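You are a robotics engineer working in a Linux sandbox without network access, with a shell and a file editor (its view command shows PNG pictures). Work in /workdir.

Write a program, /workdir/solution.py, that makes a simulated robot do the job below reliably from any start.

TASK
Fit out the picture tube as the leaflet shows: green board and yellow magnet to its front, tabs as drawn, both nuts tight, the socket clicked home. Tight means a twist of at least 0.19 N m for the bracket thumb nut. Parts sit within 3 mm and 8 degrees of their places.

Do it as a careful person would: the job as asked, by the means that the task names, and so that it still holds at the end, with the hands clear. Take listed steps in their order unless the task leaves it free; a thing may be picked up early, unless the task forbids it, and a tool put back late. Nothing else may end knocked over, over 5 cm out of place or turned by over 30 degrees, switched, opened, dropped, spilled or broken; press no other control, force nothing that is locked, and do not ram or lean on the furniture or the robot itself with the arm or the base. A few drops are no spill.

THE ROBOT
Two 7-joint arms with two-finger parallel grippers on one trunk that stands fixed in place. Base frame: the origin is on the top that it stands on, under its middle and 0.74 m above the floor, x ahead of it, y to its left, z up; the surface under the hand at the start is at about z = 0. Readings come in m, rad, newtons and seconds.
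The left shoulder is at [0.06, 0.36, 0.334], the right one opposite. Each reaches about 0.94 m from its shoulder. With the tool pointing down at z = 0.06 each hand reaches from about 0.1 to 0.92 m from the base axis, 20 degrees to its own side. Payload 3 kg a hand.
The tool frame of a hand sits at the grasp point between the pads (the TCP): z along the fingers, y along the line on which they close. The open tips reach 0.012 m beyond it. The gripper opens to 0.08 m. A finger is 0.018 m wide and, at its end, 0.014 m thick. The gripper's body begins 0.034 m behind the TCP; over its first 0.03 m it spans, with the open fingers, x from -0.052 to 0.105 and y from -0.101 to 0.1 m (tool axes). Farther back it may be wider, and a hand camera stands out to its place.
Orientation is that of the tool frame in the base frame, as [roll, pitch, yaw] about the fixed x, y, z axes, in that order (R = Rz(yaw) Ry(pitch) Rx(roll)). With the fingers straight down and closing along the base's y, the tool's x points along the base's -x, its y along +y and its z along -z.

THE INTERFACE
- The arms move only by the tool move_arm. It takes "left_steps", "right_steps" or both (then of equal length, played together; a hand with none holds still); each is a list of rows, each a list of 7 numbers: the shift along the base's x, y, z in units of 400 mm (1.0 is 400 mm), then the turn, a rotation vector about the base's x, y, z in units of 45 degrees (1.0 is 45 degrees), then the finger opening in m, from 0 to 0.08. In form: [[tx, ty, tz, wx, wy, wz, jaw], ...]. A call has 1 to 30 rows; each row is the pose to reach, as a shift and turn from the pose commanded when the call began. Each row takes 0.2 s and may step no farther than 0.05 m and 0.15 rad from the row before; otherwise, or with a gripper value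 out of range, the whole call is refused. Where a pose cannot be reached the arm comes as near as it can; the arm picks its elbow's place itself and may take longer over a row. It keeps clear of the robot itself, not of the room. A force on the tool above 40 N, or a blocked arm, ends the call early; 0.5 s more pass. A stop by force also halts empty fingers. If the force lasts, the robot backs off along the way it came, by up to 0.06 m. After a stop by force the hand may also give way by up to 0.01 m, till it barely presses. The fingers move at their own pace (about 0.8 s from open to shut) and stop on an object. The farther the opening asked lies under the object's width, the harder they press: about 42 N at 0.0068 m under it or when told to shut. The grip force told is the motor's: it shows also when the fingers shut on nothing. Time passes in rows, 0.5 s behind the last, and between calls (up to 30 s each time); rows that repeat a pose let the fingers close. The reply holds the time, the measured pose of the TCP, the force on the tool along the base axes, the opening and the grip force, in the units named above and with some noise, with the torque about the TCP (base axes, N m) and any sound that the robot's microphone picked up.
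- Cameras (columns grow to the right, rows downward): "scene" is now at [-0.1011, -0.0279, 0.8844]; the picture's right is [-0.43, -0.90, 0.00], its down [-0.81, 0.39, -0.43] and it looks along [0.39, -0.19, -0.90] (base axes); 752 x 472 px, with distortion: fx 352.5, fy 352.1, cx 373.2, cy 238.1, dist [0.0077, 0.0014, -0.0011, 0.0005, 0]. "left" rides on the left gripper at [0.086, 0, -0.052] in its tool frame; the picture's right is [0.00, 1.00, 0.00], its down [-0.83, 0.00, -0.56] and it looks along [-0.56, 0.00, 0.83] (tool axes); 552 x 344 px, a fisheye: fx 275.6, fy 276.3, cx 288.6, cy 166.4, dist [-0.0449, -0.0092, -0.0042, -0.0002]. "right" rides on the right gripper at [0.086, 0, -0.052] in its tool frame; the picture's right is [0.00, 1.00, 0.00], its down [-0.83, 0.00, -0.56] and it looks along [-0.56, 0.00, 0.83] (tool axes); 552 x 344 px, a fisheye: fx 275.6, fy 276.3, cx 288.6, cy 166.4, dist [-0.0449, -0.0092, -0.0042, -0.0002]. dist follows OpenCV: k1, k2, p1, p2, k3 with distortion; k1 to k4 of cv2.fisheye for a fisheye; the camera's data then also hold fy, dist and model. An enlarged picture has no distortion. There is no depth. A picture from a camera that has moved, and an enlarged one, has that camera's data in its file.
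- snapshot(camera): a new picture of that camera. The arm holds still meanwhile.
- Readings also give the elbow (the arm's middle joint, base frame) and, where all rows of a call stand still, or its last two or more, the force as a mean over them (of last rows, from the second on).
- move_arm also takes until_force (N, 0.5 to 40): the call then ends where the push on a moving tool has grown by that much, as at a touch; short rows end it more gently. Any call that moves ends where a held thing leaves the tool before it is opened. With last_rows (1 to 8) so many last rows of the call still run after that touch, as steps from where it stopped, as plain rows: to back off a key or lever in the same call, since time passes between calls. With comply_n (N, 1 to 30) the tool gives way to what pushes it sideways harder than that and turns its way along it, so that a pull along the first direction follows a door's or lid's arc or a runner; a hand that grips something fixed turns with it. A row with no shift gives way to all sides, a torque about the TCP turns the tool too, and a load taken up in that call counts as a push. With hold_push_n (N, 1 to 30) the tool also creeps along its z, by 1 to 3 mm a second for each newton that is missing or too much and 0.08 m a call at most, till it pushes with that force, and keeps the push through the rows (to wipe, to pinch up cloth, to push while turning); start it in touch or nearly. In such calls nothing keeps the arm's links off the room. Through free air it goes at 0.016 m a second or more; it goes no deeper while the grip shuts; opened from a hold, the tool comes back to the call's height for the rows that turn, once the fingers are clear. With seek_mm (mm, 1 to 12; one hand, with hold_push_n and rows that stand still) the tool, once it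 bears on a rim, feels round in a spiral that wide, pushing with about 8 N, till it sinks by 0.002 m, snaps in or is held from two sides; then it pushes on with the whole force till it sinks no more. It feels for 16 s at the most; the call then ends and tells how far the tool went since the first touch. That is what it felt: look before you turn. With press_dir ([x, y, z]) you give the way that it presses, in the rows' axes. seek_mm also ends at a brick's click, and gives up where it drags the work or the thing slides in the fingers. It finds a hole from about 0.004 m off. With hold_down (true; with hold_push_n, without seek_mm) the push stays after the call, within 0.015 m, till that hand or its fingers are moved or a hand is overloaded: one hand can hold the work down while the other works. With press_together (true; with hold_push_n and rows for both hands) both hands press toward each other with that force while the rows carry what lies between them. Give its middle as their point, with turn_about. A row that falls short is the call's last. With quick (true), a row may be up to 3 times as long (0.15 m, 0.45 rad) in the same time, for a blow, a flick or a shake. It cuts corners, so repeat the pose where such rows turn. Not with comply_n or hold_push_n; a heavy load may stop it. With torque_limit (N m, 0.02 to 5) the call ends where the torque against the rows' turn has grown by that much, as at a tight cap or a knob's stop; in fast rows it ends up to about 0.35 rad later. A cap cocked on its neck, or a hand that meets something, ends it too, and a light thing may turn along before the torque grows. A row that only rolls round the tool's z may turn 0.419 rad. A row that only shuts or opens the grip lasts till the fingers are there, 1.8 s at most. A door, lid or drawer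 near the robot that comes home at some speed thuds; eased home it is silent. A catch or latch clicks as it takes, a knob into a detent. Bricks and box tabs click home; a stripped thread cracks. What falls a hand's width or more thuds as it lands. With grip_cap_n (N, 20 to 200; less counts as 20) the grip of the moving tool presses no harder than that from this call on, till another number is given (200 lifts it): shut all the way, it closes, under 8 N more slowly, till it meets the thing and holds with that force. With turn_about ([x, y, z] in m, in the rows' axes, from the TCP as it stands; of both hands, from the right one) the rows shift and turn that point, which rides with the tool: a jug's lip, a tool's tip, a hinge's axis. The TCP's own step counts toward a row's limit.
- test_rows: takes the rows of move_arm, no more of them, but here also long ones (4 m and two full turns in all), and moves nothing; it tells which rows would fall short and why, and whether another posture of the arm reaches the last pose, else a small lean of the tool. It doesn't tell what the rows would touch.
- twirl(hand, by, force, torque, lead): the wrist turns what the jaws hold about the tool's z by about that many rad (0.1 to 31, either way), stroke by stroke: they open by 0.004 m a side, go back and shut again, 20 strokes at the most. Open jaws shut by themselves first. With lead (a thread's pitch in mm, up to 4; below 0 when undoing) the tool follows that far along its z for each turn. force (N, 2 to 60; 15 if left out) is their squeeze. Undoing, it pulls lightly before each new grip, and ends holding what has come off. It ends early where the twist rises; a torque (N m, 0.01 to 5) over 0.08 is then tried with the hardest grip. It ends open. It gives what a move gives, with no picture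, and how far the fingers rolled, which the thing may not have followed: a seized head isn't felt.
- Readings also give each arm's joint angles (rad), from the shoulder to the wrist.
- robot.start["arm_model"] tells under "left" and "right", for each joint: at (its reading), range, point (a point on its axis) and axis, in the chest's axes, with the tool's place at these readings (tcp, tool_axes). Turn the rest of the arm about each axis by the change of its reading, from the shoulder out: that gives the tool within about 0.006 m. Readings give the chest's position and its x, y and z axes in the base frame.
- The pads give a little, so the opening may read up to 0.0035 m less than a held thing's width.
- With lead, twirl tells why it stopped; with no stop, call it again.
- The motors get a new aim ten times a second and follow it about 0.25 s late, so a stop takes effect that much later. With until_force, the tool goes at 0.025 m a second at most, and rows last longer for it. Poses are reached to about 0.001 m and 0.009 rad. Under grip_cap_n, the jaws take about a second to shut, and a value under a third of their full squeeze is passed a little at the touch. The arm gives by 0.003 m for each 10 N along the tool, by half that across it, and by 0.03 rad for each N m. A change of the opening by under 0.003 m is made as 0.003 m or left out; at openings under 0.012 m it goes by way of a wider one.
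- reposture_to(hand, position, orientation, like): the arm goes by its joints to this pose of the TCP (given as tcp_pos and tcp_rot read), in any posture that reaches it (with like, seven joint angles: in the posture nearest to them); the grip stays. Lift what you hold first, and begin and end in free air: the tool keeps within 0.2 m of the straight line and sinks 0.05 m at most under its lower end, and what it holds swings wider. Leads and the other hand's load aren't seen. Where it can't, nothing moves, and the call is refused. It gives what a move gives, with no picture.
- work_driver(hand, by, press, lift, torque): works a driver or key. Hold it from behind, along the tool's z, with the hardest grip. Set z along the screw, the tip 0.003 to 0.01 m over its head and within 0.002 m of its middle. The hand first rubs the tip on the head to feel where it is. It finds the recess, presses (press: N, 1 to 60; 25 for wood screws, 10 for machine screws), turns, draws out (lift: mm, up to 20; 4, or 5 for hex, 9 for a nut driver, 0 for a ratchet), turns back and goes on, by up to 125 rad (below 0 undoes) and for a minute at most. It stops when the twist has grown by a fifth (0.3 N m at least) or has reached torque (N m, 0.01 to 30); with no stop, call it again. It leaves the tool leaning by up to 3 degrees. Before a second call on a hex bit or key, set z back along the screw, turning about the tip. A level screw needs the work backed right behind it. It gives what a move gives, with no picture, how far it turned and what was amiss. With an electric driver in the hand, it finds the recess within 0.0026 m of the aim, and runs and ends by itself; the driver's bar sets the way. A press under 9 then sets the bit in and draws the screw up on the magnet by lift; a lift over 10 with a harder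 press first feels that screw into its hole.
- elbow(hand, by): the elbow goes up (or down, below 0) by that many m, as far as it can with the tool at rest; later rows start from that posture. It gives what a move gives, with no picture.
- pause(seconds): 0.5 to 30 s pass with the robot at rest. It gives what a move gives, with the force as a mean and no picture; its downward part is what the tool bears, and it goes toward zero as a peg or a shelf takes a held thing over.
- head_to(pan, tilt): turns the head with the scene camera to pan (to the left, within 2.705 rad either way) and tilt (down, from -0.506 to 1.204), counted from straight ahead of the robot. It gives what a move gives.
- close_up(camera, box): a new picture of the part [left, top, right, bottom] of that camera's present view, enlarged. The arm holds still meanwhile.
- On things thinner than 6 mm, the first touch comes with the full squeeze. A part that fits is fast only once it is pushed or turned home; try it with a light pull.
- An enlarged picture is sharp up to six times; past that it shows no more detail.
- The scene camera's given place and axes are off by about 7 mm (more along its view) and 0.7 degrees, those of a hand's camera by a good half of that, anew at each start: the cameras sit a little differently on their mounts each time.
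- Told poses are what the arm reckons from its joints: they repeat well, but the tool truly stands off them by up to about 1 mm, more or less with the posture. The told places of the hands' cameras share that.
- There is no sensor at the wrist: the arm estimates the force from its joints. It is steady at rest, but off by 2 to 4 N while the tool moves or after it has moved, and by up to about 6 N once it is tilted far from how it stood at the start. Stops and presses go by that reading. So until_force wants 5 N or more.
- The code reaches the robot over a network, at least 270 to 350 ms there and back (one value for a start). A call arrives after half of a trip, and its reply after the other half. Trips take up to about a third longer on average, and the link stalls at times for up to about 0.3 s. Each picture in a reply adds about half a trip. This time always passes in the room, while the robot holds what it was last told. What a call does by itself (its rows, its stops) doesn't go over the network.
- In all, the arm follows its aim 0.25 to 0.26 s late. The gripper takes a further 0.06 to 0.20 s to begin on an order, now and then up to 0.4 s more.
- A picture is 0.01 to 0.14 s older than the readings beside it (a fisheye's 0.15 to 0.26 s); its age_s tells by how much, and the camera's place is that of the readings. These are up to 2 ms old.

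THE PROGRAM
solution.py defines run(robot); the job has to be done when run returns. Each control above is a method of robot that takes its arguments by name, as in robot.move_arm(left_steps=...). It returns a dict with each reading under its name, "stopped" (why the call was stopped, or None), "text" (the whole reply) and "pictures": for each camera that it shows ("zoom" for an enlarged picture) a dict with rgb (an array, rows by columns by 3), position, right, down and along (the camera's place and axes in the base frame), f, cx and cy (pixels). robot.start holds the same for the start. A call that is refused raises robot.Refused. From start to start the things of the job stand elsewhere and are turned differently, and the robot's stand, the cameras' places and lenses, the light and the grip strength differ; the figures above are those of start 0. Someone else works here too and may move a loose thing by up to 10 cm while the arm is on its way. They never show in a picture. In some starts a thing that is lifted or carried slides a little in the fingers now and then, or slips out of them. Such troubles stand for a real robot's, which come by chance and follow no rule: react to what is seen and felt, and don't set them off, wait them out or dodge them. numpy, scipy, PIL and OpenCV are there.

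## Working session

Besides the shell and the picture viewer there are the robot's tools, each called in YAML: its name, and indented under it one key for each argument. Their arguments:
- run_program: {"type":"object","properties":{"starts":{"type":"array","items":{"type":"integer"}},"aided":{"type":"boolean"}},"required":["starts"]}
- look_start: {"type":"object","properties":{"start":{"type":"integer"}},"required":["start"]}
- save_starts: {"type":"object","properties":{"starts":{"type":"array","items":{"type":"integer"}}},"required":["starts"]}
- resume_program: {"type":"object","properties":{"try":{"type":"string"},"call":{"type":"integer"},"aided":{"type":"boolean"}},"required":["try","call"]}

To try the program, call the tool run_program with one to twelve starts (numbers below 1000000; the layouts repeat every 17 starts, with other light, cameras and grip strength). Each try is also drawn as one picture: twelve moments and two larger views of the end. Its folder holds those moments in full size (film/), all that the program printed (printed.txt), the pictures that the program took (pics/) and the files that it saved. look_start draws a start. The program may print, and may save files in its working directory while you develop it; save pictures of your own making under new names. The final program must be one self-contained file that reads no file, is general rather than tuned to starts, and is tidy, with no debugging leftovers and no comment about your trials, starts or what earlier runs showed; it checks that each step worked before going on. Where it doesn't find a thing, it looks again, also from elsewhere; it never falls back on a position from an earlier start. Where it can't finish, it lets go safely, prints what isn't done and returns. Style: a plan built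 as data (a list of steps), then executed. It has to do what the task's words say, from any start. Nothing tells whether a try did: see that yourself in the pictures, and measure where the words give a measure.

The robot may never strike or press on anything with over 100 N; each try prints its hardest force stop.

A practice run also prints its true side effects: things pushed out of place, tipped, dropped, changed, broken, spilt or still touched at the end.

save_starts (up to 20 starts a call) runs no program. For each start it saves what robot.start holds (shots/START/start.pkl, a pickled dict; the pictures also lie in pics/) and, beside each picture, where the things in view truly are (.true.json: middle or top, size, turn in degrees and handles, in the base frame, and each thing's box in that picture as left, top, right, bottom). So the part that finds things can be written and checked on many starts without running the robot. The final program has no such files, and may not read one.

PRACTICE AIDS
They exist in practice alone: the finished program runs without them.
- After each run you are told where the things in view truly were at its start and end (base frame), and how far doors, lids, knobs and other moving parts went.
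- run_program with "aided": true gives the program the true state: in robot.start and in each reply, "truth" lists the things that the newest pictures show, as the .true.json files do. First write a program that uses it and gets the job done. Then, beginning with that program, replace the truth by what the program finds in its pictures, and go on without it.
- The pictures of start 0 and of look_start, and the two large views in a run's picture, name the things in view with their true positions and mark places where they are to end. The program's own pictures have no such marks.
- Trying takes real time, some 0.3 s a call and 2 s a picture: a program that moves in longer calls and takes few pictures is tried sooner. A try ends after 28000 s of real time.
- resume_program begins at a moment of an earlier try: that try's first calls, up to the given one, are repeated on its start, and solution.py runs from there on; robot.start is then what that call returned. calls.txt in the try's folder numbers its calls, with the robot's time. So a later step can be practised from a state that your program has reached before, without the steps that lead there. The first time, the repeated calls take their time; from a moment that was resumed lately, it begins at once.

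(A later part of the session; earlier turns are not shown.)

```bash
cd /workdir; ls; ls src dev; wc -l src/*; cat dev/mk.sh; cat src/a_head.py src/b_kin.py
```

```text
dev
pics
runs
shots
solution.py
src
start0
dev:
aik.py
base0.py
cal.pkl
common.py
kin.py
log.py
mk.sh
mont.py
proto.py
r1.py
r2.py
r3.py
r4.py
rect.py
shapes.py
t1.py
t10.py
t11.py
t12.py
t13.py
t2.py
t3.py
t4.py
t5.py
t6.py
t7.py
t8.py
t9.py
v1.py
v10.py
v11.py
v12.py
v12b.py
v2.py
v3.py
v4.py
v5.py
v6.py
v7.py
v8.py
v9.py
vis.py
vm.py

src:
a_head.py
b_kin.py
c_arm.py
d_parts.py
e_view.py
f_scene.py
g_plan.py
h_eye.py
i_job.py
y_plan.py
   74 src/a_head.py
  260 src/b_kin.py
  124 src/c_arm.py
  144 src/d_parts.py
  184 src/e_view.py
  123 src/f_scene.py
  157 src/g_plan.py
   30 src/h_eye.py
  403 src/i_job.py
   41 src/y_plan.py
 1540 total
#!/bin/bash
# mk.sh extra files... -> solution.py
cd /workdir; cat src/[a-y]_*.py "$@" > solution.py; python3 -c "import ast;ast.parse(open('/workdir/solution.py').read())"
"""Fit out the picture tube as its leaflet shows, working with the right arm and its hand camera.

Lengths are in metres and angles in radians, in the robot's base frame. The job is the list PLAN at the end.
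"""
from dataclasses import dataclass, field, replace

import cv2
import numpy as np
from scipy import ndimage
from scipy.optimize import least_squares
from scipy.spatial.transform import Rotation

MM = 0.001
DEG = np.pi / 180
UP = np.array([0.0, 0.0, 1.0])


class Failed(Exception):
    """A step did not work."""


class NoWay(Failed):
    """The arm has no free way to a pose."""


class Bumped(Failed):
    """The arm met something."""


def wrap(angle, period=2 * np.pi):
    return (angle + period / 2) % period - period / 2


def heading(azimuth):
    return np.array([np.cos(azimuth), np.sin(azimuth), 0.0])


def azimuth_of(vector):
    return np.arctan2(vector[1], vector[0])


def pose(position=(0, 0, 0), turn=(0, 0, 0)):
    """A 4x4 pose from a position and a rotation vector."""
    T = np.eye(4)
    T[:3, :3] = Rotation.from_rotvec(turn).as_matrix()
    T[:3, 3] = position
    return T


def level(position, azimuth=0.0):
    return pose(position, (0, 0, azimuth))


def shifted(T, shift):
    return pose(shift) @ T


def apply(T, points):
    return points @ T[:3, :3].T + T[:3, 3]


def turn_between(A, B):
    """The rotation vector, in base axes, that takes the axes of A to those of B."""
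    return Rotation.from_matrix(B[:3, :3] @ A[:3, :3].T).as_rotvec()


def tool_pose(position, azimuth, lean=0.0):
    """Fingers down with the camera toward `azimuth`; `lean` tips the wrist away from the camera."""
    T = pose(position)
    T[:3, 0] = heading(azimuth) * np.cos(lean) + UP * np.sin(lean)
    T[:3, 2] = heading(azimuth) * np.sin(lean) - UP * np.cos(lean)
    T[:3, 1] = np.cross(T[:3, 2], T[:3, 0])
    return T


# ---------------------------------------------------------------- the arm's shape

UPPER_ARM, FOREARM, ELBOW_OFFSET, WRIST_OFFSET, WRIST_TO_TCP = 0.316, 0.384, 0.0825, 0.088, 0.207
LINKS = [(0, 0, 0), (0, 0, -1), (0, UPPER_ARM, 1), (ELBOW_OFFSET, 0, 1), (-ELBOW_OFFSET, FOREARM, -1),
         (0, 0, 1), (WRIST_OFFSET, 0, 1)]                   # offset, length and twist in quarter turns
BALLS = np.array([                                          # link, centre in that link's frame, radius
    (0, 0, 0, -.16, .058), (0, 0, -.01, -.11, .06), (0, 0, -.04, -.06, .058), (0, 0, -.03, 0, .056),
    (0, 0, -.075, 0, .056), (1, 0, 0, .03, .056), (1, 0, 0, .075, .056), (1, 0, -.06, .04, .058),
    (1, 0, -.11, .01, .06), (1, 0, -.16, 0, .058), (2, 0, 0, -.1, .06), (2, .02, .02, -.055, .055),
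    (2, .0825, .02, 0, .055), (2, .0825, .058, 0, .054), (3, 0, 0, .02, .055), (3, 0, 0, .058, .054),
    (3, -.06, .055, .02, .055), (3, -.0825, .1, 0, .06), (4, 0, 0, -.23, .06), (4, 0, .03, -.18, .05),
    (4, 0, .07, -.13, .035), (4, 0, .085, -.08, .035), (4, 0, .08, 0, .052), (4, 0, .03, 0, .052),
    (5, 0, 0, .005, .05), (5, .045, 0, 0, .048), (5, .088, .035, 0, .047), (5, .088, -.01, 0, .047),
    (6, 0, 0, .075, .046)])
BALL_LINK, BALL_RADIUS = BALLS[:, 0].astype(int), BALLS[:, 4]
PALM = 0.034                                                # from the TCP back to the gripper's body
SELF_GAP = 0.022                                            # what the arm itself keeps from the robot's body
PAD_MIDDLE = 0.003                                          # from the TCP on to the middle of the pads


def box_points(xs, ys, zs, step):
    """Points on the surface of a box."""
    axes = [np.linspace(a, b, max(2, int(np.ceil(abs(b - a) / step)) + 1)) for a, b in (xs, ys, zs)]
    grid = np.stack(np.meshgrid(*axes, indexing="ij"), -1)
    outer = np.ones(grid.shape[:3], bool)
    outer[1:-1, 1:-1, 1:-1] = False
    return grid[outer]


HAND_BOXES = np.array([[(-.032, .032), (-.102, .102), (-.058, -PALM)], [(-.032, .032), (-.102, .102), (-.115, -.08)],
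                       [(-.052, -.036), (-.016, .016), (-.11, -.044)], [(.074, .108), (-.015, .015), (-.08, -.044)],
                       [(.035, .085), (-.007, .007), (-.12, -.085)]])
HAND_BODY = np.vstack([box_points(*box, step) for box, step in zip(HAND_BOXES, (.0125, .035, .016, .016, .02))])
FINGER = np.vstack([box_points((-.009, .009), (0, .014), (-.006, .011), .009),
                    box_points((-.0105, .0105), (.008, .027), (-.03, -.02), .011)])


def hand_points(jaw, load=None):
    """Points on the hand, and on what it holds, in the tool frame."""
    finger = FINGER + (0, jaw / 2, 0)
    return np.vstack([HAND_BODY, finger, finger * (1, -1, 1)] + ([] if load is None else [load]))


class Kinematics:
    """Joint readings to poses and back, for one arm."""

    def __init__(self, start, hand):
        model = start["arm_model"][hand]
        side = 1 if hand == "right" else -1
        self.shoulder = np.array(model["point"][0]) + start["chest position"]
        self.low, self.high = np.array(model["range"]).T
        self.sign = np.array([side, 1, side, -1, side, -1, side])
        self.zero = np.array([0, 0, 0, 0, 0, np.pi, 0])
        self.mount, self.flange = pose(self.shoulder), level((0, 0, WRIST_TO_TCP), np.pi)
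        self.joints = [pose((offset, 0, 0), (twist * np.pi / 2, 0, 0)) for offset, _, twist in LINKS]

    def frames(self, joints):
        """The seven link frames and the tool frame, for each row of joint readings."""
        angles = np.atleast_2d(joints) * self.sign + self.zero
        T, out = self.mount, []
        for (_, length, _), joint, angle in zip(LINKS, self.joints, angles.T):
            spin = np.tile(np.eye(4), (len(angle), 1, 1))
            spin[:, 0, 0] = spin[:, 1, 1] = np.cos(angle)
            spin[:, 1, 0], spin[:, 0, 1], spin[:, 2, 3] = np.sin(angle), -np.sin(angle), length
            T = T @ joint @ spin
            out.append(T)
        return np.stack(out + [T @ self.flange], 1)

    def tool(self, joints):
        return self.frames(joints)[0, 7]

    def margin(self, joints):
        return np.minimum(joints - self.low, self.high - joints).min(-1)

    def postures(self, T):
        """Postures within the joints' ranges that put the tool at T: closest together where the range runs out."""
        def dot(a, b):
            return (a * b).sum(-1)

        def mix(angle, a, b):
            return np.cos(angle)[:, None] * a + np.sin(angle)[:, None] * b

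        upper, fore = np.hypot(UPPER_ARM, ELBOW_OFFSET), np.hypot(FOREARM, ELBOW_OFFSET)
        bends = np.arctan2(ELBOW_OFFSET, UPPER_ARM), np.arctan2(ELBOW_OFFSET, FOREARM)
        t7 = np.arange(self.low[6], self.high[6], 0.008) * self.sign[6]
        x6, y6 = mix(t7, -T[:3, 0], T[:3, 1]), -T[:3, 2]
        reach = T[:3, 3] + WRIST_TO_TCP * y6 - WRIST_OFFSET * x6 - self.shoulder
        d = np.sqrt(dot(reach, reach))
        out = []
        with np.errstate(invalid="ignore"):
            t4 = np.arccos((upper ** 2 + fore ** 2 - d ** 2) / (2 * upper * fore)) - np.pi - sum(bends)
            cone = np.arccos((fore ** 2 + d ** 2 - upper ** 2) / (2 * fore * d)) + bends[1]
            a, b = dot(x6, reach) / d, dot(y6, reach) / d
            for branch in (1, -1):
                t6 = (np.arctan2(a, b) + branch * np.arccos(np.cos(cone) / np.hypot(a, b)) + 1) % (2 * np.pi) - 1
                z5, x5 = mix(t6, y6, x6), mix(t6, x6, -y6)
                x4 = dot(reach, z5)[:, None] * z5 - reach
                x4 /= np.sqrt(dot(x4, x4))[:, None]
                t5 = np.arctan2(-dot(x4, np.cross(z5, x5)), dot(x4, x5))
                x3, z3 = mix(t4, x4, -z5), mix(t4, z5, x4)
                for flip in (1, -1):
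                    t1, t2 = np.arctan2(flip * z3[:, 1], flip * z3[:, 0]), flip * np.arccos(z3[:, 2])
                    ahead = np.c_[np.cos(t1), np.sin(t1), 0 * t1]
                    t3 = np.arctan2(dot(x3, np.cross(UP, ahead)), dot(x3, mix(t2, ahead, -UP)))
                    out.append((np.c_[t1, t2, t3, t4, t5, t6, t7] - self.zero) * self.sign)
            out = np.vstack(out)
            out = out[self.margin(out) > 0.01]
        way = np.cumsum(abs(np.diff(out, axis=0, prepend=9)).max(1) / np.clip(self.margin(out), 0.03, 0.2))
        return out[np.diff(way.astype(int), prepend=-1) > 0]


# ---------------------------------------------------------------- the room

class Pillar:
    """An upright cylinder that stands on the bench."""

    def __init__(self, centre, radius, top):
        self.centre, self.radius, self.top = np.array(centre[:2], float), radius, top

    def distance(self, p):
        return np.maximum(np.hypot(p[..., 0] - self.centre[0], p[..., 1] - self.centre[1]) - self.radius,
                          p[..., 2] - self.top)


class Block:
    """A box that stands on the bench; `slope` leans its -x face back by that much for each metre up."""

    def __init__(self, centre, azimuth, half, top, slope=0.0):
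        self.centre, self.half, self.top, self.slope = np.array(centre[:2], float), half, top, slope
        self.cos, self.sin, self.radius = np.cos(azimuth), np.sin(azimuth), np.hypot(*half)

    def distance(self, p):
        dx, dy = p[..., 0] - self.centre[0], p[..., 1] - self.centre[1]
        x, y = dx * self.cos + dy * self.sin, dy * self.cos - dx * self.sin
        face = (self.slope * p[..., 2] - x - self.half[0]) / np.hypot(1, self.slope)
        return np.maximum(np.maximum(face, x - self.half[0]), np.maximum(abs(y) - self.half[1], p[..., 2] - self.top))


def nearest(obstacles, points, radii=0.0, within=0.06):
    """For each row of points, the least gap to the obstacles, up to `within`."""
    gap = np.full(len(points), within)
    flat, reach = points.reshape(-1, 3), within + np.max(radii)
    low, high = flat.min(0) - reach, flat.max(0) + reach
    for o in obstacles:
        if o.top > low[2] and np.all(o.centre + o.radius > low[:2]) and np.all(o.centre - o.radius < high[:2]):
            gap = np.minimum(gap, (o.distance(points) - radii).min(1))
    return gap


class Space:
    """Gaps between the right arm and the room or the robot, and paths that keep them."""

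    def __init__(self, kin):
        self.kin, self.random = kin, np.random.default_rng(1)
        foot = kin.shoulder[:2]
        self.body = [Pillar(foot, .068, .14), Block(foot - (.068, 0), 0, (.078, .082), .02),
                     Block(foot - (.07, 0), 0, (.07, .07), .14), Block(foot * (1, -1) + (.1, 0), 0, (.35, .12), 1.1),
                     Pillar((0, 0), .032, .02), Block((-.04, 0), 0, (.076, .01), .088), Pillar((-.02, 0), .03, 1.1)]
        self.room = []

    def hand_gaps(self, tools, hand):
        """For each tool pose, the hand's least gaps to the room and to the robot's fixed body, and its height."""
        points = hand @ tools[:, :3, :3].transpose(0, 2, 1) + tools[:, None, :3, 3]
        room = np.minimum(nearest(self.room, points), points[:, :len(HAND_BODY), 2].min(1) + .003)
        return room, nearest(self.body, points), points[..., 2].min(1)

    def arm_gaps(self, joints):
        """For each posture, the links' least gaps to the room and to the robot."""
        F = self.kin.frames(joints)
        balls = (F[:, BALL_LINK, :3, :3] @ BALLS[:, 1:4, None])[..., 0] + F[:, BALL_LINK][..., :3, 3]
        moving, outer, inner = BALL_LINK >= 2, BALL_LINK >= 4, BALL_LINK <= 1
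        room = np.minimum(nearest(self.room, balls[:, moving], BALL_RADIUS[moving]),
                          (balls[:, moving, 2] - BALL_RADIUS[moving]).min(1))
        apart = np.linalg.norm(balls[:, outer, None] - balls[:, None, inner], axis=-1)
        own = np.minimum(nearest(self.body, balls[:, moving], BALL_RADIUS[moving]),
                         (apart - BALL_RADIUS[outer, None] - BALL_RADIUS[inner]).min((1, 2)))
        near = inner | (BALL_LINK == 4)
        local = (balls[:, near] - F[:, 7, None, :3, 3]) @ F[:, 7, :3, :3]
        outside = np.maximum(HAND_BOXES[:, :, 0] - local[:, :, None], local[:, :, None] - HAND_BOXES[:, :, 1])
        apart = np.linalg.norm(np.maximum(outside, 0), axis=-1).min(2) - BALL_RADIUS[near]
        return room, np.minimum(own, apart.min(1))

    def gaps(self, joints, hand):
        """Least gaps to the room and to the robot, and the height of the hand's lowest point."""
        room, own, height = self.hand_gaps(self.kin.frames(joints)[:, 7], hand)
        return (*np.minimum((room, own), self.arm_gaps(joints)), height)

    def path(self, start, goal, hand):
        """Postures from start to goal with free straight joint moves between them, or None."""
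        ends = np.array(self.gaps([start, goal], hand)).min(1)
        floor = np.array([0, SELF_GAP, 0])
        need = np.minimum((.018, .033, .045), ends - 0.2 * abs(ends - floor) - 0.5 * MM)
        lean = min(np.cos(55 * DEG), -self.kin.frames([start, goal])[:, 7, 2, 2].max() - 0.02)

        def free(a, b):
            q = np.linspace(a, b, int(abs(b - a).max() / 0.035) + 2)[1:]
            for some in (q[::-5], q):
                if (-self.kin.frames(some)[:, 7, 2, 2]).min() < lean:
                    return False
                if np.any(np.array(self.gaps(some, hand)).min(1) < need):
                    return False
            return True

        if free(start, goal):
            return [start, goal]
        trees = [[(start, None)], [(goal, None)]]
        for k in range(900):
            aim = self.sample(start, goal, k)
            reached = []
            for tree in (trees[k % 2], trees[1 - k % 2]):
                node = min(tree, key=lambda n: joint_distance(n[0], aim))
                for _ in range(8):
                    span = abs(aim - node[0]).max()
                    q = node[0] + (aim - node[0]) * min(1, 0.4 / max(span, 1e-9))
                    if span < 1e-9 or not free(node[0], q):
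                        break
                    node = (q, node)
                    tree.append(node)
                reached.append(node)
                if len(reached) == 1:
                    aim = node[0]
            if abs(reached[0][0] - reached[1][0]).max() < 1e-9:
                halves = [unroll(n) for n in (reached if k % 2 == 0 else reached[::-1])]
                return self.shorten(halves[0][::-1] + halves[1][1:], free)
        return None

    def sample(self, start, goal, k):
        """A posture to grow the search toward: mostly one with the tool down, above the way."""
        a, b = self.kin.tool(start), self.kin.tool(goal)
        t = self.random.choice([0, 1, self.random.random()])
        between, spread = start + t * (goal - start), min(0.2, 0.04 + k * 0.002)
        if k % 4 < 3:
            place = a[:3, 3] + t * (b[:3, 3] - a[:3, 3]) + self.random.normal(0, spread, 3) * (1, 1, 0)
            place[2] += self.random.uniform(0, 0.25)
            T = self.kin.tool(between) if k % 4 else tool_pose(place, self.random.uniform(-np.pi, np.pi))
            q = self.kin.postures(pose(place, self.random.normal(0, 0.2, 3)) @ pose(-T[:3, 3]) @ T)
            q = q[self.kin.margin(q) > 0.04]
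            if len(q):
                return q[np.argmin(joint_distance(q, between) + self.random.uniform(0, 8 * spread, len(q)))]
        return np.clip(between + self.random.normal(0, 4 * spread, 7), self.kin.low + 0.04, self.kin.high - 0.04)

    def shorten(self, path, free):
        for _ in range(2):
            short, i = [path[0]], 0
            while i < len(path) - 1:
                i = next(j for j in range(len(path) - 1, i, -1) if j == i + 1 or free(path[i], path[j]))
                short.append(path[i])
            path = [q for a, b in zip(short, short[1:]) for q in np.linspace(a, b, 4, endpoint=False)] + short[-1:]
            path.reverse()
        return short[::-1]


def joint_distance(a, b):
    return np.linalg.norm((a - b) * (1, 1, 1, 1, .7, .7, .35), axis=-1)


def unroll(node):
    return [] if node is None else [node[0]] + unroll(node[1])
```

```bash
cd /workdir; cat src/c_arm.py src/d_parts.py
```

```text
# ---------------------------------------------------------------- driving the arm

class Arm:
    """The right arm: its last readings, straight moves, and free moves by its joints."""

    def __init__(self, robot):
        self.robot = robot
        self.kin = Kinematics(robot.start, "right")
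        self.space = Space(self.kin)
        self.jaw, self.load = 0.08, None
        self.note(robot.start)

    def note(self, reply):
        self.T = pose(reply["right_tcp_pos"], Rotation.from_euler("xyz", reply["right_tcp_rot"]).as_rotvec())
        self.joints = np.array(reply["right_joint angles"])
        self.width, self.squeeze = reply["right_width"], reply["right_gripper_force"]
        self.force = np.array(reply.get("right_mean force", reply["right_contact_force"]))
        self.stopped = reply["stopped"]
        return reply

    def play(self, rows, **options):
        """Run rows of (shift, turn, opening), given from the present pose."""
        steps = [[*map(float, np.r_[np.array(shift) / 0.4, np.array(turn) / (np.pi / 4), jaw])]
                 for shift, turn, jaw in rows]
        self.jaw = rows[-1][2]
        return self.note(self.robot.move_arm(right_steps=steps, **options))

    def glide(self, goal, step=0.03, **options):
        """Move the tool in a straight line to the pose `goal`."""
        shift, turn = goal[:3, 3] - self.T[:3, 3], turn_between(self.T, goal)
        n = int(np.clip(np.ceil(max(np.linalg.norm(shift) / step, np.linalg.norm(turn) / 0.12)), 1, 30))
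        return self.play([(shift * t, turn * t, self.jaw) for t in np.arange(1, n + 1) / n], **options)

    def lower(self, goal, step=.003, **options):
        """Move the tool straight down to the pose `goal`, making good any offset sideways in the first row."""
        shift, turn = goal[:3, 3] - self.T[:3, 3], turn_between(self.T, goal)
        n = int(np.clip(np.ceil(abs(shift[2]) / step), 1, 30))
        return self.play([(shift * (1, 1, t), turn, self.jaw) for t in np.arange(1, n + 1) / n], **options)

    def nudge(self, shift, **options):
        return self.glide(shifted(self.T, shift), **options)

    def set_jaw(self, opening, **options):
        return self.play([((0, 0, 0), (0, 0, 0), opening)] * 2, **options)

    def hop(self, joints, splits=2):
        """One move by the joints; where it is refused, it is tried in halves."""
        T = self.kin.tool(joints)
        try:
            self.note(self.robot.reposture_to(hand="right", position=T[:3, 3].tolist(), like=joints.tolist(),
                                              orientation=Rotation.from_matrix(T[:3, :3]).as_euler("xyz").tolist()))
        except self.robot.Refused:
            if not splits:
                raise
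            self.hop((self.joints + joints) / 2, splits - 1)
            if not self.stopped:
                self.hop(joints, splits - 1)

    def hops(self, a, b):
        """Cut a straight joint move into hops on which the tool keeps near a straight line."""
        way = self.kin.frames(np.linspace(a, b, 9))[:, 7, :3, 3]
        bow = np.linalg.norm(way - np.linspace(way[0], way[-1], 9), axis=1).max()
        if bow < 0.08 and min(way[0, 2], way[-1, 2]) - way[:, 2].min() < 0.02 and abs(b - a)[:6].max() < 1.7:
            return [b]
        return self.hops(a, (a + b) / 2) + self.hops((a + b) / 2, b)

    def travel(self, goal):
        """Go to the posture `goal` through free air; after a touch, go back and give that way up."""
        for _ in range(5):
            path = self.space.path(self.joints, goal, hand_points(max(self.jaw, self.width), self.load))
            if path is None:
                break
            try:
                for q in [q for a, b in zip(path, path[1:]) for q in self.hops(a, b)]:
                    before = self.joints
                    self.hop(q)
                    if self.stopped:
                        self.hop(before)
                        raise Bumped("the arm was stopped on its way")
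                    if abs(self.joints - q).max() > 0.3:
                        break
                else:
                    return
            except self.robot.Refused:
                continue
        raise NoWay("no free way for the arm")

    def course(self, poses, hand, near=None, keep=3):
        """The easiest postures at the first of `poses` from which the others follow smoothly: [(score, joints)].

        The score is the least room that the way leaves to the joints' ends, the robot and the things around.
        """
        room, own, _ = self.space.hand_gaps(np.array(poses), hand)
        limit, layers = min(0.2, (room.min() - .0015) * 25, (own.min() - SELF_GAP) * 11), []
        for T in poses:
            q = self.kin.postures(T) if limit > 0 else []
            if not len(q):
                return []
            room, own = self.space.arm_gaps(q)
            layers.append((q, np.minimum(np.min([(room - .006) * 7, (own - SELF_GAP) * 11, self.kin.margin(q)], 0), limit)))
        q, score = layers[-1]
        for before, here in layers[-2::-1]:
            close = abs(before[:, None] - q[None]).max(-1) < 0.5
            q, score = before, np.minimum(here, np.where(close, score, -1).max(1))
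        q, score = q[score > 0], score[score > 0]
        score = score + 0.1 * self.kin.margin(q)
        if near is not None:
            score = score - 0.012 * joint_distance(q, near)
        found = []
        for k in np.argsort(-score):
            if len(found) < keep and all(joint_distance(q[k], other) > 1 for _, other in found):
                found.append((score[k], q[k]))
        return found

    def reach(self, poses):
        """Go to the first of `poses`, in a posture from which the others can follow."""
        for _, joints in self.course(poses, hand_points(max(self.jaw, self.width)), self.joints):
            try:
                return self.travel(joints)
            except NoWay:
                continue
        raise NoWay("the arm can't get there")


# ---------------------------------------------------------------- the things

def circle(radius, height, facing=0, centre=(0, 0)):
    """Edge points round a level circle, each as (place, direction, way it faces): up, out (1) or in (-1)."""
    angles = np.linspace(0, 2 * np.pi, max(6, int(2 * np.pi * radius / (1.5 * MM))), endpoint=False)
    out = np.c_[np.cos(angles), np.sin(angles), 0 * angles]
    return np.stack([out * radius + (*centre, height), np.cross(UP, out), facing * out + (0 if facing else UP)], 1)


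def oblong(back, front, half, height, facing=0, step=MM, sides=4):
    """Edge points round a level oblong; with three sides, the back is left out."""
    corners, edges = np.array([(back, -half, height), (front, -half, height), (front, half, height), (back, half, height)]), []
    for a, b in zip(corners[:sides], np.roll(corners, -1, 0)):
        length = np.linalg.norm(b - a)
        along = (b - a) / length
        edges += [(a + along * s, along, np.cross(along, UP) if facing else UP)
                  for s in np.arange(step, length - step / 2, step)]
    return np.array(edges)


def ring(radius, height, lip=.0116):
    """The edges of a ring whose bore is chamfered to fit the tube's neck."""
    return [circle(radius, height), circle(lip, height), circle(.0105, height - MM),
            circle(radius, 0, 1), circle(.0105, MM, -1)]


# Colours are ranges of log(red / green) and log(blue / green), counted from those of the bench.
BENCH = ((-.09, .085), (-.075, .055))
GREY = ((.07, .28), (0, .27))
BEIGE = ((.12, .27), (-.03, .11))
BRASS = ((.07, .46), (-.8, .26))
RUST = ((.45, 1.1), (-.35, .08))
BROWN = ((.22, 1.3), (-.9, .18))
SCARLET = ((.45, 2.5), (-.2, .35))
AZURE = ((-.8, .15), (.35, 1.3))


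@dataclass(frozen=True)
class Nose:
    """A tab, board or magnet that stands out along a part's x; `tint` is the way its colour differs from the bench."""
    reach: float
    half: float
    bottom: float
    top: float
    tint: tuple


@dataclass(frozen=True, eq=False)
class Part:
    """A part's frame sits in the middle of its underside, with x along its nose or length."""
    name: str
    radius: float                   # half the width at which it is gripped
    height: float
    rims: list                      # its edges, without those of the nose
    face: float                     # a radius at which its top shows its colour
    colour: tuple
    nose: Nose = None
    foot: float = 0.0               # radius at the underside, where that is wider
    grip_height: float = 0.0        # least height of the pads' middle over the underside
    symmetry: int = 0               # how many turns look alike; 0 where any does
    lies_at: tuple = (0.0,)         # heights at which its underside may lie
    free: float = np.pi             # how far the closing line may turn from square to the nose
    squeeze: float = 0.0            # the opening to ask for when gripping it

    def opening(self):
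        return 2 * self.radius + .016

    def edges(self):
        n = self.nose
        return np.vstack(self.rims + [oblong(self.radius, n.reach, n.half, z, z < n.top, sides=3)
                                      for z in ((n.top, n.bottom) if n else ())])

    def outline(self):
        """Points on the part, in its own frame."""
        if self is BRACKET:
            return box_points((-.078, .078), (-.019, .019), (0, self.height), .02)
        rim = np.array([heading(a) for a in np.arange(12) * np.pi / 6])
        points = [rim * max(self.radius, self.foot), rim * self.radius + UP * self.height]
        if self.nose:
            n = self.nose
            points.append(box_points((self.radius, n.reach), (-n.half, n.half), (0, n.top), 1))
        return np.vstack(points)

    def obstacles(self, T):
        top = T[2, 3] + self.height
        if self is BRACKET:
            return [Block(T[:3, 3], azimuth_of(T[:3, 0]), (.078, .019), top)]
        found = [Pillar(T[:3, 3], max(self.radius, self.foot), top)]
        if self.nose:
            middle = apply(T, np.array([self.nose.reach / 2, 0, 0]))
            found.append(Block(middle, azimuth_of(T[:3, 0]), (self.nose.reach / 2, self.nose.half), top))
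        return found


REST_TOP, REST_HALF = .014, (.045, .022)                    # the wooden rest under the bracket
CUSHION = Part("rubber cushion ring", .021, .008, ring(.0208, .008, .01185), .0165, RUST, squeeze=.0405)
YOKE = Part("deflection yoke", .023, .032, [circle(.0231, .032), circle(.0106, .032)], .017, GREY,
            Nose(.028, .012, .015, .029, (-1, -1)), foot=.027, grip_height=.027, symmetry=1, free=38 * DEG)
BRACKET = Part("yoke bracket", .019, .005,
               [oblong(-.078, .078, .019, .005, step=2.5 * MM), oblong(-.078, .078, .019, 0, 1, step=5 * MM),
                circle(.01125, .005), circle(.004, .005, 0, (-.066, 0)), circle(.004, .005, 0, (.066, 0))],
               .015, GREY, grip_height=.005, symmetry=2, lies_at=(REST_TOP, 0.0), free=DEG)
NUT = Part("bracket thumb nut", .013, .014, [circle(.01255, .014), circle(.01255, 0, 1)] + 4 * [circle(.00345, .014)],
           .008, BRASS, grip_height=.012)
RED = Part("red centring ring", .017, .008, ring(.017, .008), .0143, SCARLET,
           Nose(.031, .005, .0005, .0075, (1, 0)), symmetry=1, free=44 * DEG)
BLUE = replace(RED, name="blue centring ring", colour=AZURE, nose=replace(RED.nose, tint=(0, 1)))
MAGNET = Part("focus magnet", .0225, .014, ring(.0224, .0135, .01155) + [circle(.0219, .014)], .017, GREY)
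TRAP = Part("ion trap", .0145, .010, ring(.0143, .010), .013, BRASS,
            Nose(.0251, .0079, .0005, .0095, (.3, -1)), symmetry=1, free=26 * DEG)
SOCKET = Part("neck socket", .013, .018, [circle(.01105, .018), circle(.0129, .0165), circle(.0129, 0, 1)]
              + [circle(r, .018, 0, heading(k * np.pi / 4)[:2] * .0075) for k in range(8) for r in (.0008, .0016)],
              .0045, BROWN, grip_height=.016, symmetry=8)

# The tube's frame sits on the bench under the neck, with x to its front.
STAND = np.vstack([oblong(-.058, .058, .080, .008, step=3 * MM), oblong(-.058, .058, .080, 0, 1, step=6 * MM)])
STAND_FACE = oblong(-.053, .053, .072, .008, step=.01)[:, 0]
ANODE = box_points((.034, .040), (-.004, .004), (.045, .045), .003)                 # the red spot on its front
CAP = np.vstack([circle(.00985, 0), circle(.00885, 0)])
PINS = np.array([heading(k * np.pi / 4) * .00525 for k in (0, 2, 3, 4, 5, 6, 7)])
NECK_RADIUS, CAP_TOP, PIN_TOP = .010, .164, .172
POST_SPAN, POST_TOP, STUD_TOP = .066, .108, .130
THREAD_START = .120                 # where the underside of a nut comes to rest before it is turned
HOVER = .06                         # how far over a part the hand comes and goes


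def tube_obstacles(T):
    """The bare tube on its stand."""
    turn, centre = azimuth_of(T[:3, 0]), T[:3, 3]
    found = [Block(centre, turn, (.058, .080), .008), Block(centre, turn, (.044, .057), .038),
             Block(centre, turn, (.034, .044), .055), Pillar(centre, .022, .068),
             Pillar(centre, NECK_RADIUS, CAP_TOP), Pillar(centre, .006, PIN_TOP)]
    for side in (-1, 1):
        post = apply(T, np.array([0, side * POST_SPAN, 0]))
        found += [Pillar(post, .0055, POST_TOP), Pillar(post, .003, STUD_TOP)]
    return found


@dataclass(eq=False)
class Thing:
    """A part and where it was last seen."""
    part: Part
    T: np.ndarray
```

```bash
cd /workdir; cat src/e_view.py src/f_scene.py
```

```text
# ---------------------------------------------------------------- pictures

FAINT = 0.3                         # the step in tone for each pixel that counts half as an edge


class View:
    """A picture with its camera; `mount` corrects the camera's told pose."""

    def __init__(self, picture, mount=np.eye(4)):
        self.rgb = picture["rgb"].astype(np.float32)
        self.focal = np.array([picture["f"], picture.get("fy", picture["f"])])
        self.centre, self.bend = np.array([picture["cx"], picture["cy"]]), picture.get("dist")
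        axes = Rotation.from_matrix(np.c_[picture["right"], picture["down"], picture["along"]])
        self.told = pose(picture["position"], axes.as_rotvec())
        self.T = self.told @ mount
        self.tone = cv2.GaussianBlur(np.sqrt(self.rgb + 4), (0, 0), 0.7)

    def project(self, points):
        """Pixels of points in the base frame."""
        p = (points - self.T[:3, 3]) @ self.T[:3, :3]
        if self.bend is None:
            return self.centre + self.focal * p[..., :2] / np.maximum(p[..., 2:], 1e-6)
        off = np.hypot(p[..., :1], p[..., 1:2]) + 1e-12
        angle = np.arctan2(off, p[..., 2:])
        bent = angle * np.polyval([*self.bend[::-1], 1], np.minimum(angle, 1.2) ** 2)
        return self.centre + self.focal * p[..., :2] * bent / off

    def inside(self, pixels, border=2):
        return np.all((pixels > border) & (pixels < np.array(self.rgb.shape[1::-1]) - 1 - border), -1)

    def scale(self, point):
        """Pixels for each metre at a point."""
        across = np.cross(point - self.T[:3, 3], self.T[:3, 1])
        return np.linalg.norm(self.project(point + MM * across / np.linalg.norm(across)) - self.project(point)) / MM

    def chroma(self, points):
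        return chroma_of(sample(self.rgb, self.project(points)))

    def aim(self, height=0.0):
        """The point at a height that shows in the middle of the picture (of a fisheye: on its axis)."""
        ray = np.zeros(2) if self.bend is not None else (np.array(self.rgb.shape[1::-1]) / 2 - self.centre) / self.focal
        ray = self.T[:3, :3] @ np.r_[ray, 1]
        return self.T[:3, 3] + ray * (height - self.T[2, 3]) / ray[2]


def chroma_of(rgb):
    """Log ratios of red and of blue to green."""
    logs = np.log(rgb + 3)
    return logs[..., [0, 2]] - logs[..., 1:2]


def within(chroma, colour):
    return np.all((chroma > np.array(colour)[:, 0]) & (chroma < np.array(colour)[:, 1]), -1)


def sample(image, pixels):
    """The image's values at an array of pixel positions."""
    rows = np.clip(pixels, -9, 9999).astype(np.float32).reshape(len(pixels), -1, 2)
    values = cv2.remap(image, rows, None, cv2.INTER_LINEAR, borderMode=cv2.BORDER_REPLICATE)
    return values.reshape(pixels.shape[:-1] + image.shape[2:])


def plane(centre, reach, step):
    """A level square grid of points; its rows run along y and its columns along x."""
    ticks = np.arange(-np.ceil(reach / step), np.ceil(reach / step) + 1) * step
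    return np.stack(np.broadcast_arrays(ticks[None], ticks[:, None], 0), -1) + centre


def edge_peaks(view, edges, T, reach):
    """Where the picture has an edge across each edge point, within `reach` pixels.

    Gives the points that face the camera, their normals in the picture, the pixels found and a weight for each.
    """
    sight = apply(np.linalg.inv(T), view.T[:3, 3]) - edges[:, 0]
    edges = edges[(sight * edges[:, 2]).sum(1) > np.minimum(0.1 * np.linalg.norm(sight, axis=1), sight[:, 2] - MM)]
    pixels = view.project(apply(T, edges[:, 0]))
    tangent = view.project(apply(T, edges[:, 0] + 0.1 * MM * edges[:, 1])) - pixels
    tangent /= np.linalg.norm(tangent, axis=1, keepdims=True)
    normal = tangent[:, ::-1] * (1, -1)
    offsets = np.arange(-np.ceil(reach) - 1.5, np.ceil(reach) + 1.6, 0.5)
    line = pixels[:, None] + offsets[:, None] * normal[:, None]
    profile = sum(sample(view.tone, line + k * tangent[:, None]) for k in (-1, 0, 1)) / 3
    slope, offsets = np.linalg.norm(profile[:, 2:] - profile[:, :-2], axis=-1), offsets[2:-2]
    before, here, after = slope[:, :-2], slope[:, 1:-1], slope[:, 2:]
    strength = np.where((here >= before) & (here > after), here ** 2 / (here ** 2 + FAINT ** 2), 0)
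    k = np.arange(len(here)), np.argmax(strength * here ** 0.3 * np.exp(-(offsets / reach) ** 2), axis=1)
    between = np.clip((after - before)[k] / np.maximum(2 * here - before - after, 1e-6)[k], -1, 1) / 4
    return edges[:, 0], normal, pixels + (offsets[k[1]] + between)[:, None] * normal, strength[k] * view.inside(pixels)


def fit_edges(views, edges, T, slack, reach, marks=None):
    """Move a shape from T till its edges lie on those in the pictures: (pose, share of the edges that were found).

    `slack` tells how far it may be off along and about its own axes (0 holds it); six more numbers free the
    camera's mount likewise, and the views are then left corrected. The edges may at first be `reach` off.
    `marks` gives for each view a point of the shape and its pixel.
    """
    slack = np.r_[slack, np.zeros(12 - len(slack))]
    free, middle = slack > 0, edges[:, 0].mean(0)
    cameras, scales = [v.T for v in views], np.array([v.scale(apply(T, middle)) for v in views])

    def move(x):
        d = np.zeros(12)
        d[free] = x * slack[free]
        for view, camera in zip(views, cameras):
            view.T = camera @ pose(d[6:9], d[9:])
        return T @ pose(middle + d[:3], d[3:6]) @ pose(-middle)

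    def misses(x):
        at = move(x)
        return np.concatenate([((v.project(apply(at, points)) - found) * normal).sum(1)
                               for v, (points, normal, found, _) in zip(views, peaks)]
                              + [v.project(apply(at, point)) - found for v, (point, found) in zip(views, marks or [])])

    x = np.zeros(free.sum())
    for narrow in (1, 1, .6, .4, .25, .15, .15):
        at, widths = move(x), np.maximum(1.5, reach * narrow * scales)
        peaks = [edge_peaks(v, edges, at, width) for v, width in zip(views, widths)]
        counts = [len(p[3]) for p in peaks]
        strength, widths = np.concatenate([p[3] for p in peaks]), np.repeat(widths, counts)
        for _ in range(3):
            miss = misses(x)
            weights = np.full(len(miss), 4.0)
            weights[:len(widths)] = np.sqrt(strength / (widths ** 2 + (2.5 * miss[:len(widths)]) ** 2))
            J = np.array([misses(x + 1e-3 * e) - miss for e in np.eye(len(x))]) * weights / 1e-3
            x = x - np.linalg.solve(J @ J.T + np.eye(len(x)), J @ (miss * weights) + x)
    close = np.exp(-(misses(x)[:len(widths)] / np.repeat(np.maximum(1, 0.3 * MM * scales), counts)) ** 2)
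    return move(x), (strength * close).mean()


def edge_field(view, grid, step):
    """The direction of the edges on a level grid, as complex numbers of twice their angle and of size up to 1."""
    pixels = view.project(grid)
    blur = max(0.3, 0.45 * step * view.scale(grid.mean((0, 1))))
    flat = sample(cv2.GaussianBlur(view.tone, (0, 0), blur), pixels)
    slope = cv2.Sobel(flat, -1, 1, 0, scale=1 / 8) + 1j * cv2.Sobel(flat, -1, 0, 1, scale=1 / 8)
    power = (abs(slope) ** 2).sum(-1)
    faint = FAINT * min(1, step * view.scale(grid.mean((0, 1))))
    return (slope ** 2).sum(-1) / (power + 0.5 * cv2.GaussianBlur(power, (0, 0), 2) + faint ** 2) * view.inside(pixels)


def match_edges(field, edges, step, turn=0):
    """For each place on the grid of an edge field, how well the edges match there, seen from above."""
    place, along = (np.exp(1j * turn) * (edges[:, k, 0] + 1j * edges[:, k, 1]) for k in (0, 1))
    size = int(abs(place).max() / step) + 2
    kernel = np.zeros((2 * size + 1,) * 2, complex)
    np.add.at(kernel, tuple(np.rint(v / step).astype(int) + size for v in (place.imag, place.real)), -along ** 2)
    return sum(cv2.filter2D(np.float32(f(field)), -1, np.float32(f(kernel))) for f in (np.real, np.imag)) / len(edges)


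def search_edges(view, edges, centre, reach, step, turns=(0,), keep=4):
    """Level poses at the height of `centre` in which the shape's topmost edges best match the picture."""
    height = edges[:, 0, 2].max()
    edges = edges[edges[:, 0, 2] > height - 1.6 * MM]
    grid = plane(centre + UP * height, reach + np.linalg.norm(edges[:, 0, :2], axis=1).max(), step)
    field = edge_field(view, grid, step)
    best, turned = np.zeros(field.shape), np.zeros(field.shape)
    for turn in turns:
        match = match_edges(field, edges, step, turn)
        turned, best = np.where(match > best, turn, turned), np.maximum(match, best)
    near = abs(grid[..., :2] - centre[:2]).max(-1) <= reach
    rows, columns = np.nonzero((best == ndimage.maximum_filter(best, 5)) & near & (best > 0.1))
    order = np.argsort(-best[rows, columns])[:keep]
    return [level(grid[r, c] - UP * height, turned[r, c]) for r, c in zip(rows[order], columns[order])]


def find_pins(view, tube, reach):
    """The middle of the tips of the tube's pins, within `reach` of where the pose `tube` has it, or None.

    The tips show as bright spots, unless they lie in the shade; the cap's rim below them is a second cue.
    """
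    step, middle = 0.125 * MM, apply(tube, UP * PIN_TOP)
    grid = plane(middle, reach + .013, step)
    flat = cv2.GaussianBlur(sample(view.tone.mean(-1), view.project(grid)), (0, 0), 3.2)
    (yy, xy), xx = np.gradient(np.gradient(flat, axis=0)), np.gradient(np.gradient(flat, axis=1), axis=1)
    spots = np.sqrt(np.maximum(-(xx + yy) / 2 - np.hypot((xx - yy) / 2, xy), 0) / 0.05)
    match = np.mean([np.roll(np.tanh(spots), (-round(y / step), -round(x / step)), (0, 1))
                     for x, y, _ in PINS @ tube[:3, :3].T], 0)
    rim = match_edges(edge_field(view, grid + UP * (CAP_TOP - PIN_TOP), step), CAP, step)
    match = np.where(np.linalg.norm(grid - middle, axis=-1) < reach, match + 0.5 * rim, 0)
    best = np.unravel_index(match.argmax(), match.shape)
    rival = match[np.linalg.norm(grid - grid[best], axis=-1) > 1.5 * MM].max()
    return grid[best] if match[best] > max(0.6, 1.3 * rival) else None

# ---------------------------------------------------------------- reading the scene

def bench_chroma(views):
    """The chroma of the green bench, from the greener pixels of the pictures."""
    pixels = np.concatenate([chroma_of(cv2.blur(v.rgb, (3, 3)))[::3, ::3].reshape(-1, 2) for v in views])
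    return np.median(pixels[pixels[:, 0] < np.percentile(pixels[:, 0], 30)], 0) + (.015, 0)


def find_tube(views, bench):
    """The tube's pose from pictures of the bench, by its stand and the red spot on its front, or None."""
    found = []
    for view in views:
        for T in search_edges(view, STAND, view.aim(), .2, 1.5 * MM, np.arange(0, 180, 2) * DEG, keep=3):
            if within(view.chroma(apply(T, STAND_FACE)) - bench, BEIGE).mean() > 0.5:
                found.append(fit_edges([view], STAND, T, (.003, .003, .004, 0, 0, .03), .002))
    T, share = max(found, key=lambda f: f[1], default=(None, 0))
    if share < 0.45:
        return None
    ways = [level(T[:3, 3] * (1, 1, 0), azimuth_of(side * T[:3, 0])) for side in (1, -1)]
    red = [sum(within(v.chroma(apply(T, ANODE)) - bench, SCARLET).mean() for v in views) for T in ways]
    return ways[int(np.argmax(red))] if abs(red[0] - red[1]) > 0.2 else None


def turn_to_nose(views, bench, part, T):
    """T turned to where the colour of the part's nose shows, and how plainly it does."""
    n, turns = part.nose, np.arange(0, 360, 2) * DEG
    patch = box_points((part.radius + 2 * MM, n.reach - MM), (MM - n.half, n.half - MM), (n.top, n.top), 2 * MM)
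    points = np.array([apply(T @ level((0, 0, 0), turn), patch) for turn in turns])
    tints = [np.clip((v.chroma(points) - bench) @ n.tint, 0, .6).mean(1) for v in views
             if v.inside(v.project(points)).mean() > 0.8]
    if not tints:
        return T, 0
    tint = ndimage.gaussian_filter1d(np.mean(tints, 0), 2, mode="wrap")
    return T @ level((0, 0, 0), turns[tint.argmax()]), tint.max() - np.median(tint)


def sightings(view, bench, part, centre, reach, keep=4):
    """Where a picture shows the part, level and within `reach` of `centre`: [(share of its edges, pose)]."""
    step = np.clip(0.9 / view.scale(centre + UP * part.height), 0.3 * MM, 1.2 * MM)
    turns = {BRACKET: np.arange(0, 180, 1.5), SOCKET: np.arange(0, 45, 5)}.get(part, np.zeros(1)) * DEG
    found = []
    for T in search_edges(view, np.vstack(part.rims), centre, reach, step * (1 + (part is BRACKET)), turns, keep):
        if within(view.chroma(apply(T, circle(part.face, part.height)[:, 0])) - bench, part.colour).mean() < 0.5:
            continue
        T, plain = turn_to_nose([view], bench, part, T) if part.nose else (T, 1)
        if plain > 0.08:
            slack = (.002, .002, .001, 0, 0, .05 if part.symmetry else 0)
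            found.append(fit_edges([view], part.edges(), T, slack, 1.2 * MM)[::-1])
    return sorted(found, key=lambda f: -f[0])


def find_parts(views, bench, part):
    """Where pictures of the bench show a part: [(score, pose)], the best first."""
    seen = sorted([s for v in views for z in part.lies_at for s in sightings(v, bench, part, v.aim(z), .27, keep=10)],
                  key=lambda s: -s[0])
    found = []
    while seen:
        T = seen[0][1]
        same = [np.linalg.norm(other[:2, 3] - T[:2, 3]) < .01 for _, other in seen]
        shares, seen = [s[0] for s, alike in zip(seen, same) if alike], [s for s, alike in zip(seen, same) if not alike]
        T[2, 3] = min(part.lies_at, key=lambda z: abs(z - T[2, 3]))
        if part.nose:
            T = turn_to_nose(views, bench, part, T)[0]
        found.append((shares[0] + 0.25 * sum(shares[1:2]), T))
    return sorted(found, key=lambda f: -f[0])


class Relief:
    """Whatever stands on the bench: the room that no line of sight to bare bench has passed through."""
    STEP, LOW, HIGH = .005, np.array([0, -1.1, 0]), np.array([.76, .5, .38])
    CEILING = .28                   # nothing on the bench is higher
    SLENDER = 1.45                  # nor higher than that many times its width

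    def __init__(self, views, bench):
        xs, ys, self.zs = (np.arange(a, b, self.STEP) for a, b in zip(self.LOW, self.HIGH))
        self.floor = np.stack(np.meshgrid(xs, ys, [0], indexing="ij"), -1)[:, :, 0]
        self.centre, self.radius, self.top = (self.LOW + self.HIGH)[:2] / 2, 1, self.CEILING + .02
        bare = [(v, self.bare(v, bench)) for v in views]
        taken = ~self.clear(bare, self.floor)
        full = np.zeros(taken.shape + (int(self.CEILING / self.STEP),), bool)
        full[taken] = ~self.clear(bare, self.floor[taken][:, None] + UP * self.zs[:full.shape[2], None])
        labels, _ = ndimage.label(full)
        heights = (np.isin(labels, labels[taken, 0]) * np.arange(1, full.shape[2] + 1)).max(-1) * self.STEP
        patches, n = ndimage.label(taken)
        width = 2 * self.STEP * ndimage.maximum(ndimage.distance_transform_edt(taken), patches, np.arange(n + 1))
        self.heights, self.field = np.minimum(heights, self.SLENDER * width[patches]), None

    @staticmethod
    def bare(view, bench):
        """The pixels that show bare bench."""
        rgb = cv2.blur(view.rgb, (3, 3))
        green = np.uint8(within(chroma_of(rgb) - bench, BENCH) & (rgb[..., 1] > 20))
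        green = cv2.morphologyEx(green, cv2.MORPH_OPEN, np.ones((5, 5)))
        _, labels, stats, _ = cv2.connectedComponentsWithStats(green, connectivity=4)
        return green * (stats[:, cv2.CC_STAT_AREA] > 600)[labels]

    @staticmethod
    def clear(bare, points):
        seen = np.zeros(points.shape[:-1], bool)
        for view, mask in bare:
            pixels = view.project(points[~seen])
            inside = view.inside(pixels)
            inside[inside] = mask[tuple(np.rint(pixels[inside]).astype(int).T[::-1])]
            seen[~seen] = inside
        return seen

    def leave_out(self, obstacles, margin):
        """Forget what is known better as these obstacles."""
        for o in obstacles:
            self.heights[o.distance(self.floor - UP) < margin] = 0
        self.field = None

    def distance(self, p):
        if self.field is None:
            heights = ndimage.grey_opening(self.heights, 2)
            heights = np.maximum(heights, ndimage.maximum_filter(heights, 3) * (heights > 0))
            free = self.zs >= heights[..., None]
            self.field = np.float32((ndimage.distance_transform_edt(free) - 0.5) * self.STEP)
            self.field -= np.float32(np.clip((self.zs - .08) * 0.1, 0, .012))
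        index = (p - self.LOW) / self.STEP
        gap = ndimage.map_coordinates(self.field, np.moveaxis(index, -1, 0), order=1, mode="nearest")
        return np.hypot(np.maximum(gap, 0), np.maximum(self.LOW[0] - .015 - p[..., 0], 0)) + np.minimum(gap, 0)
```

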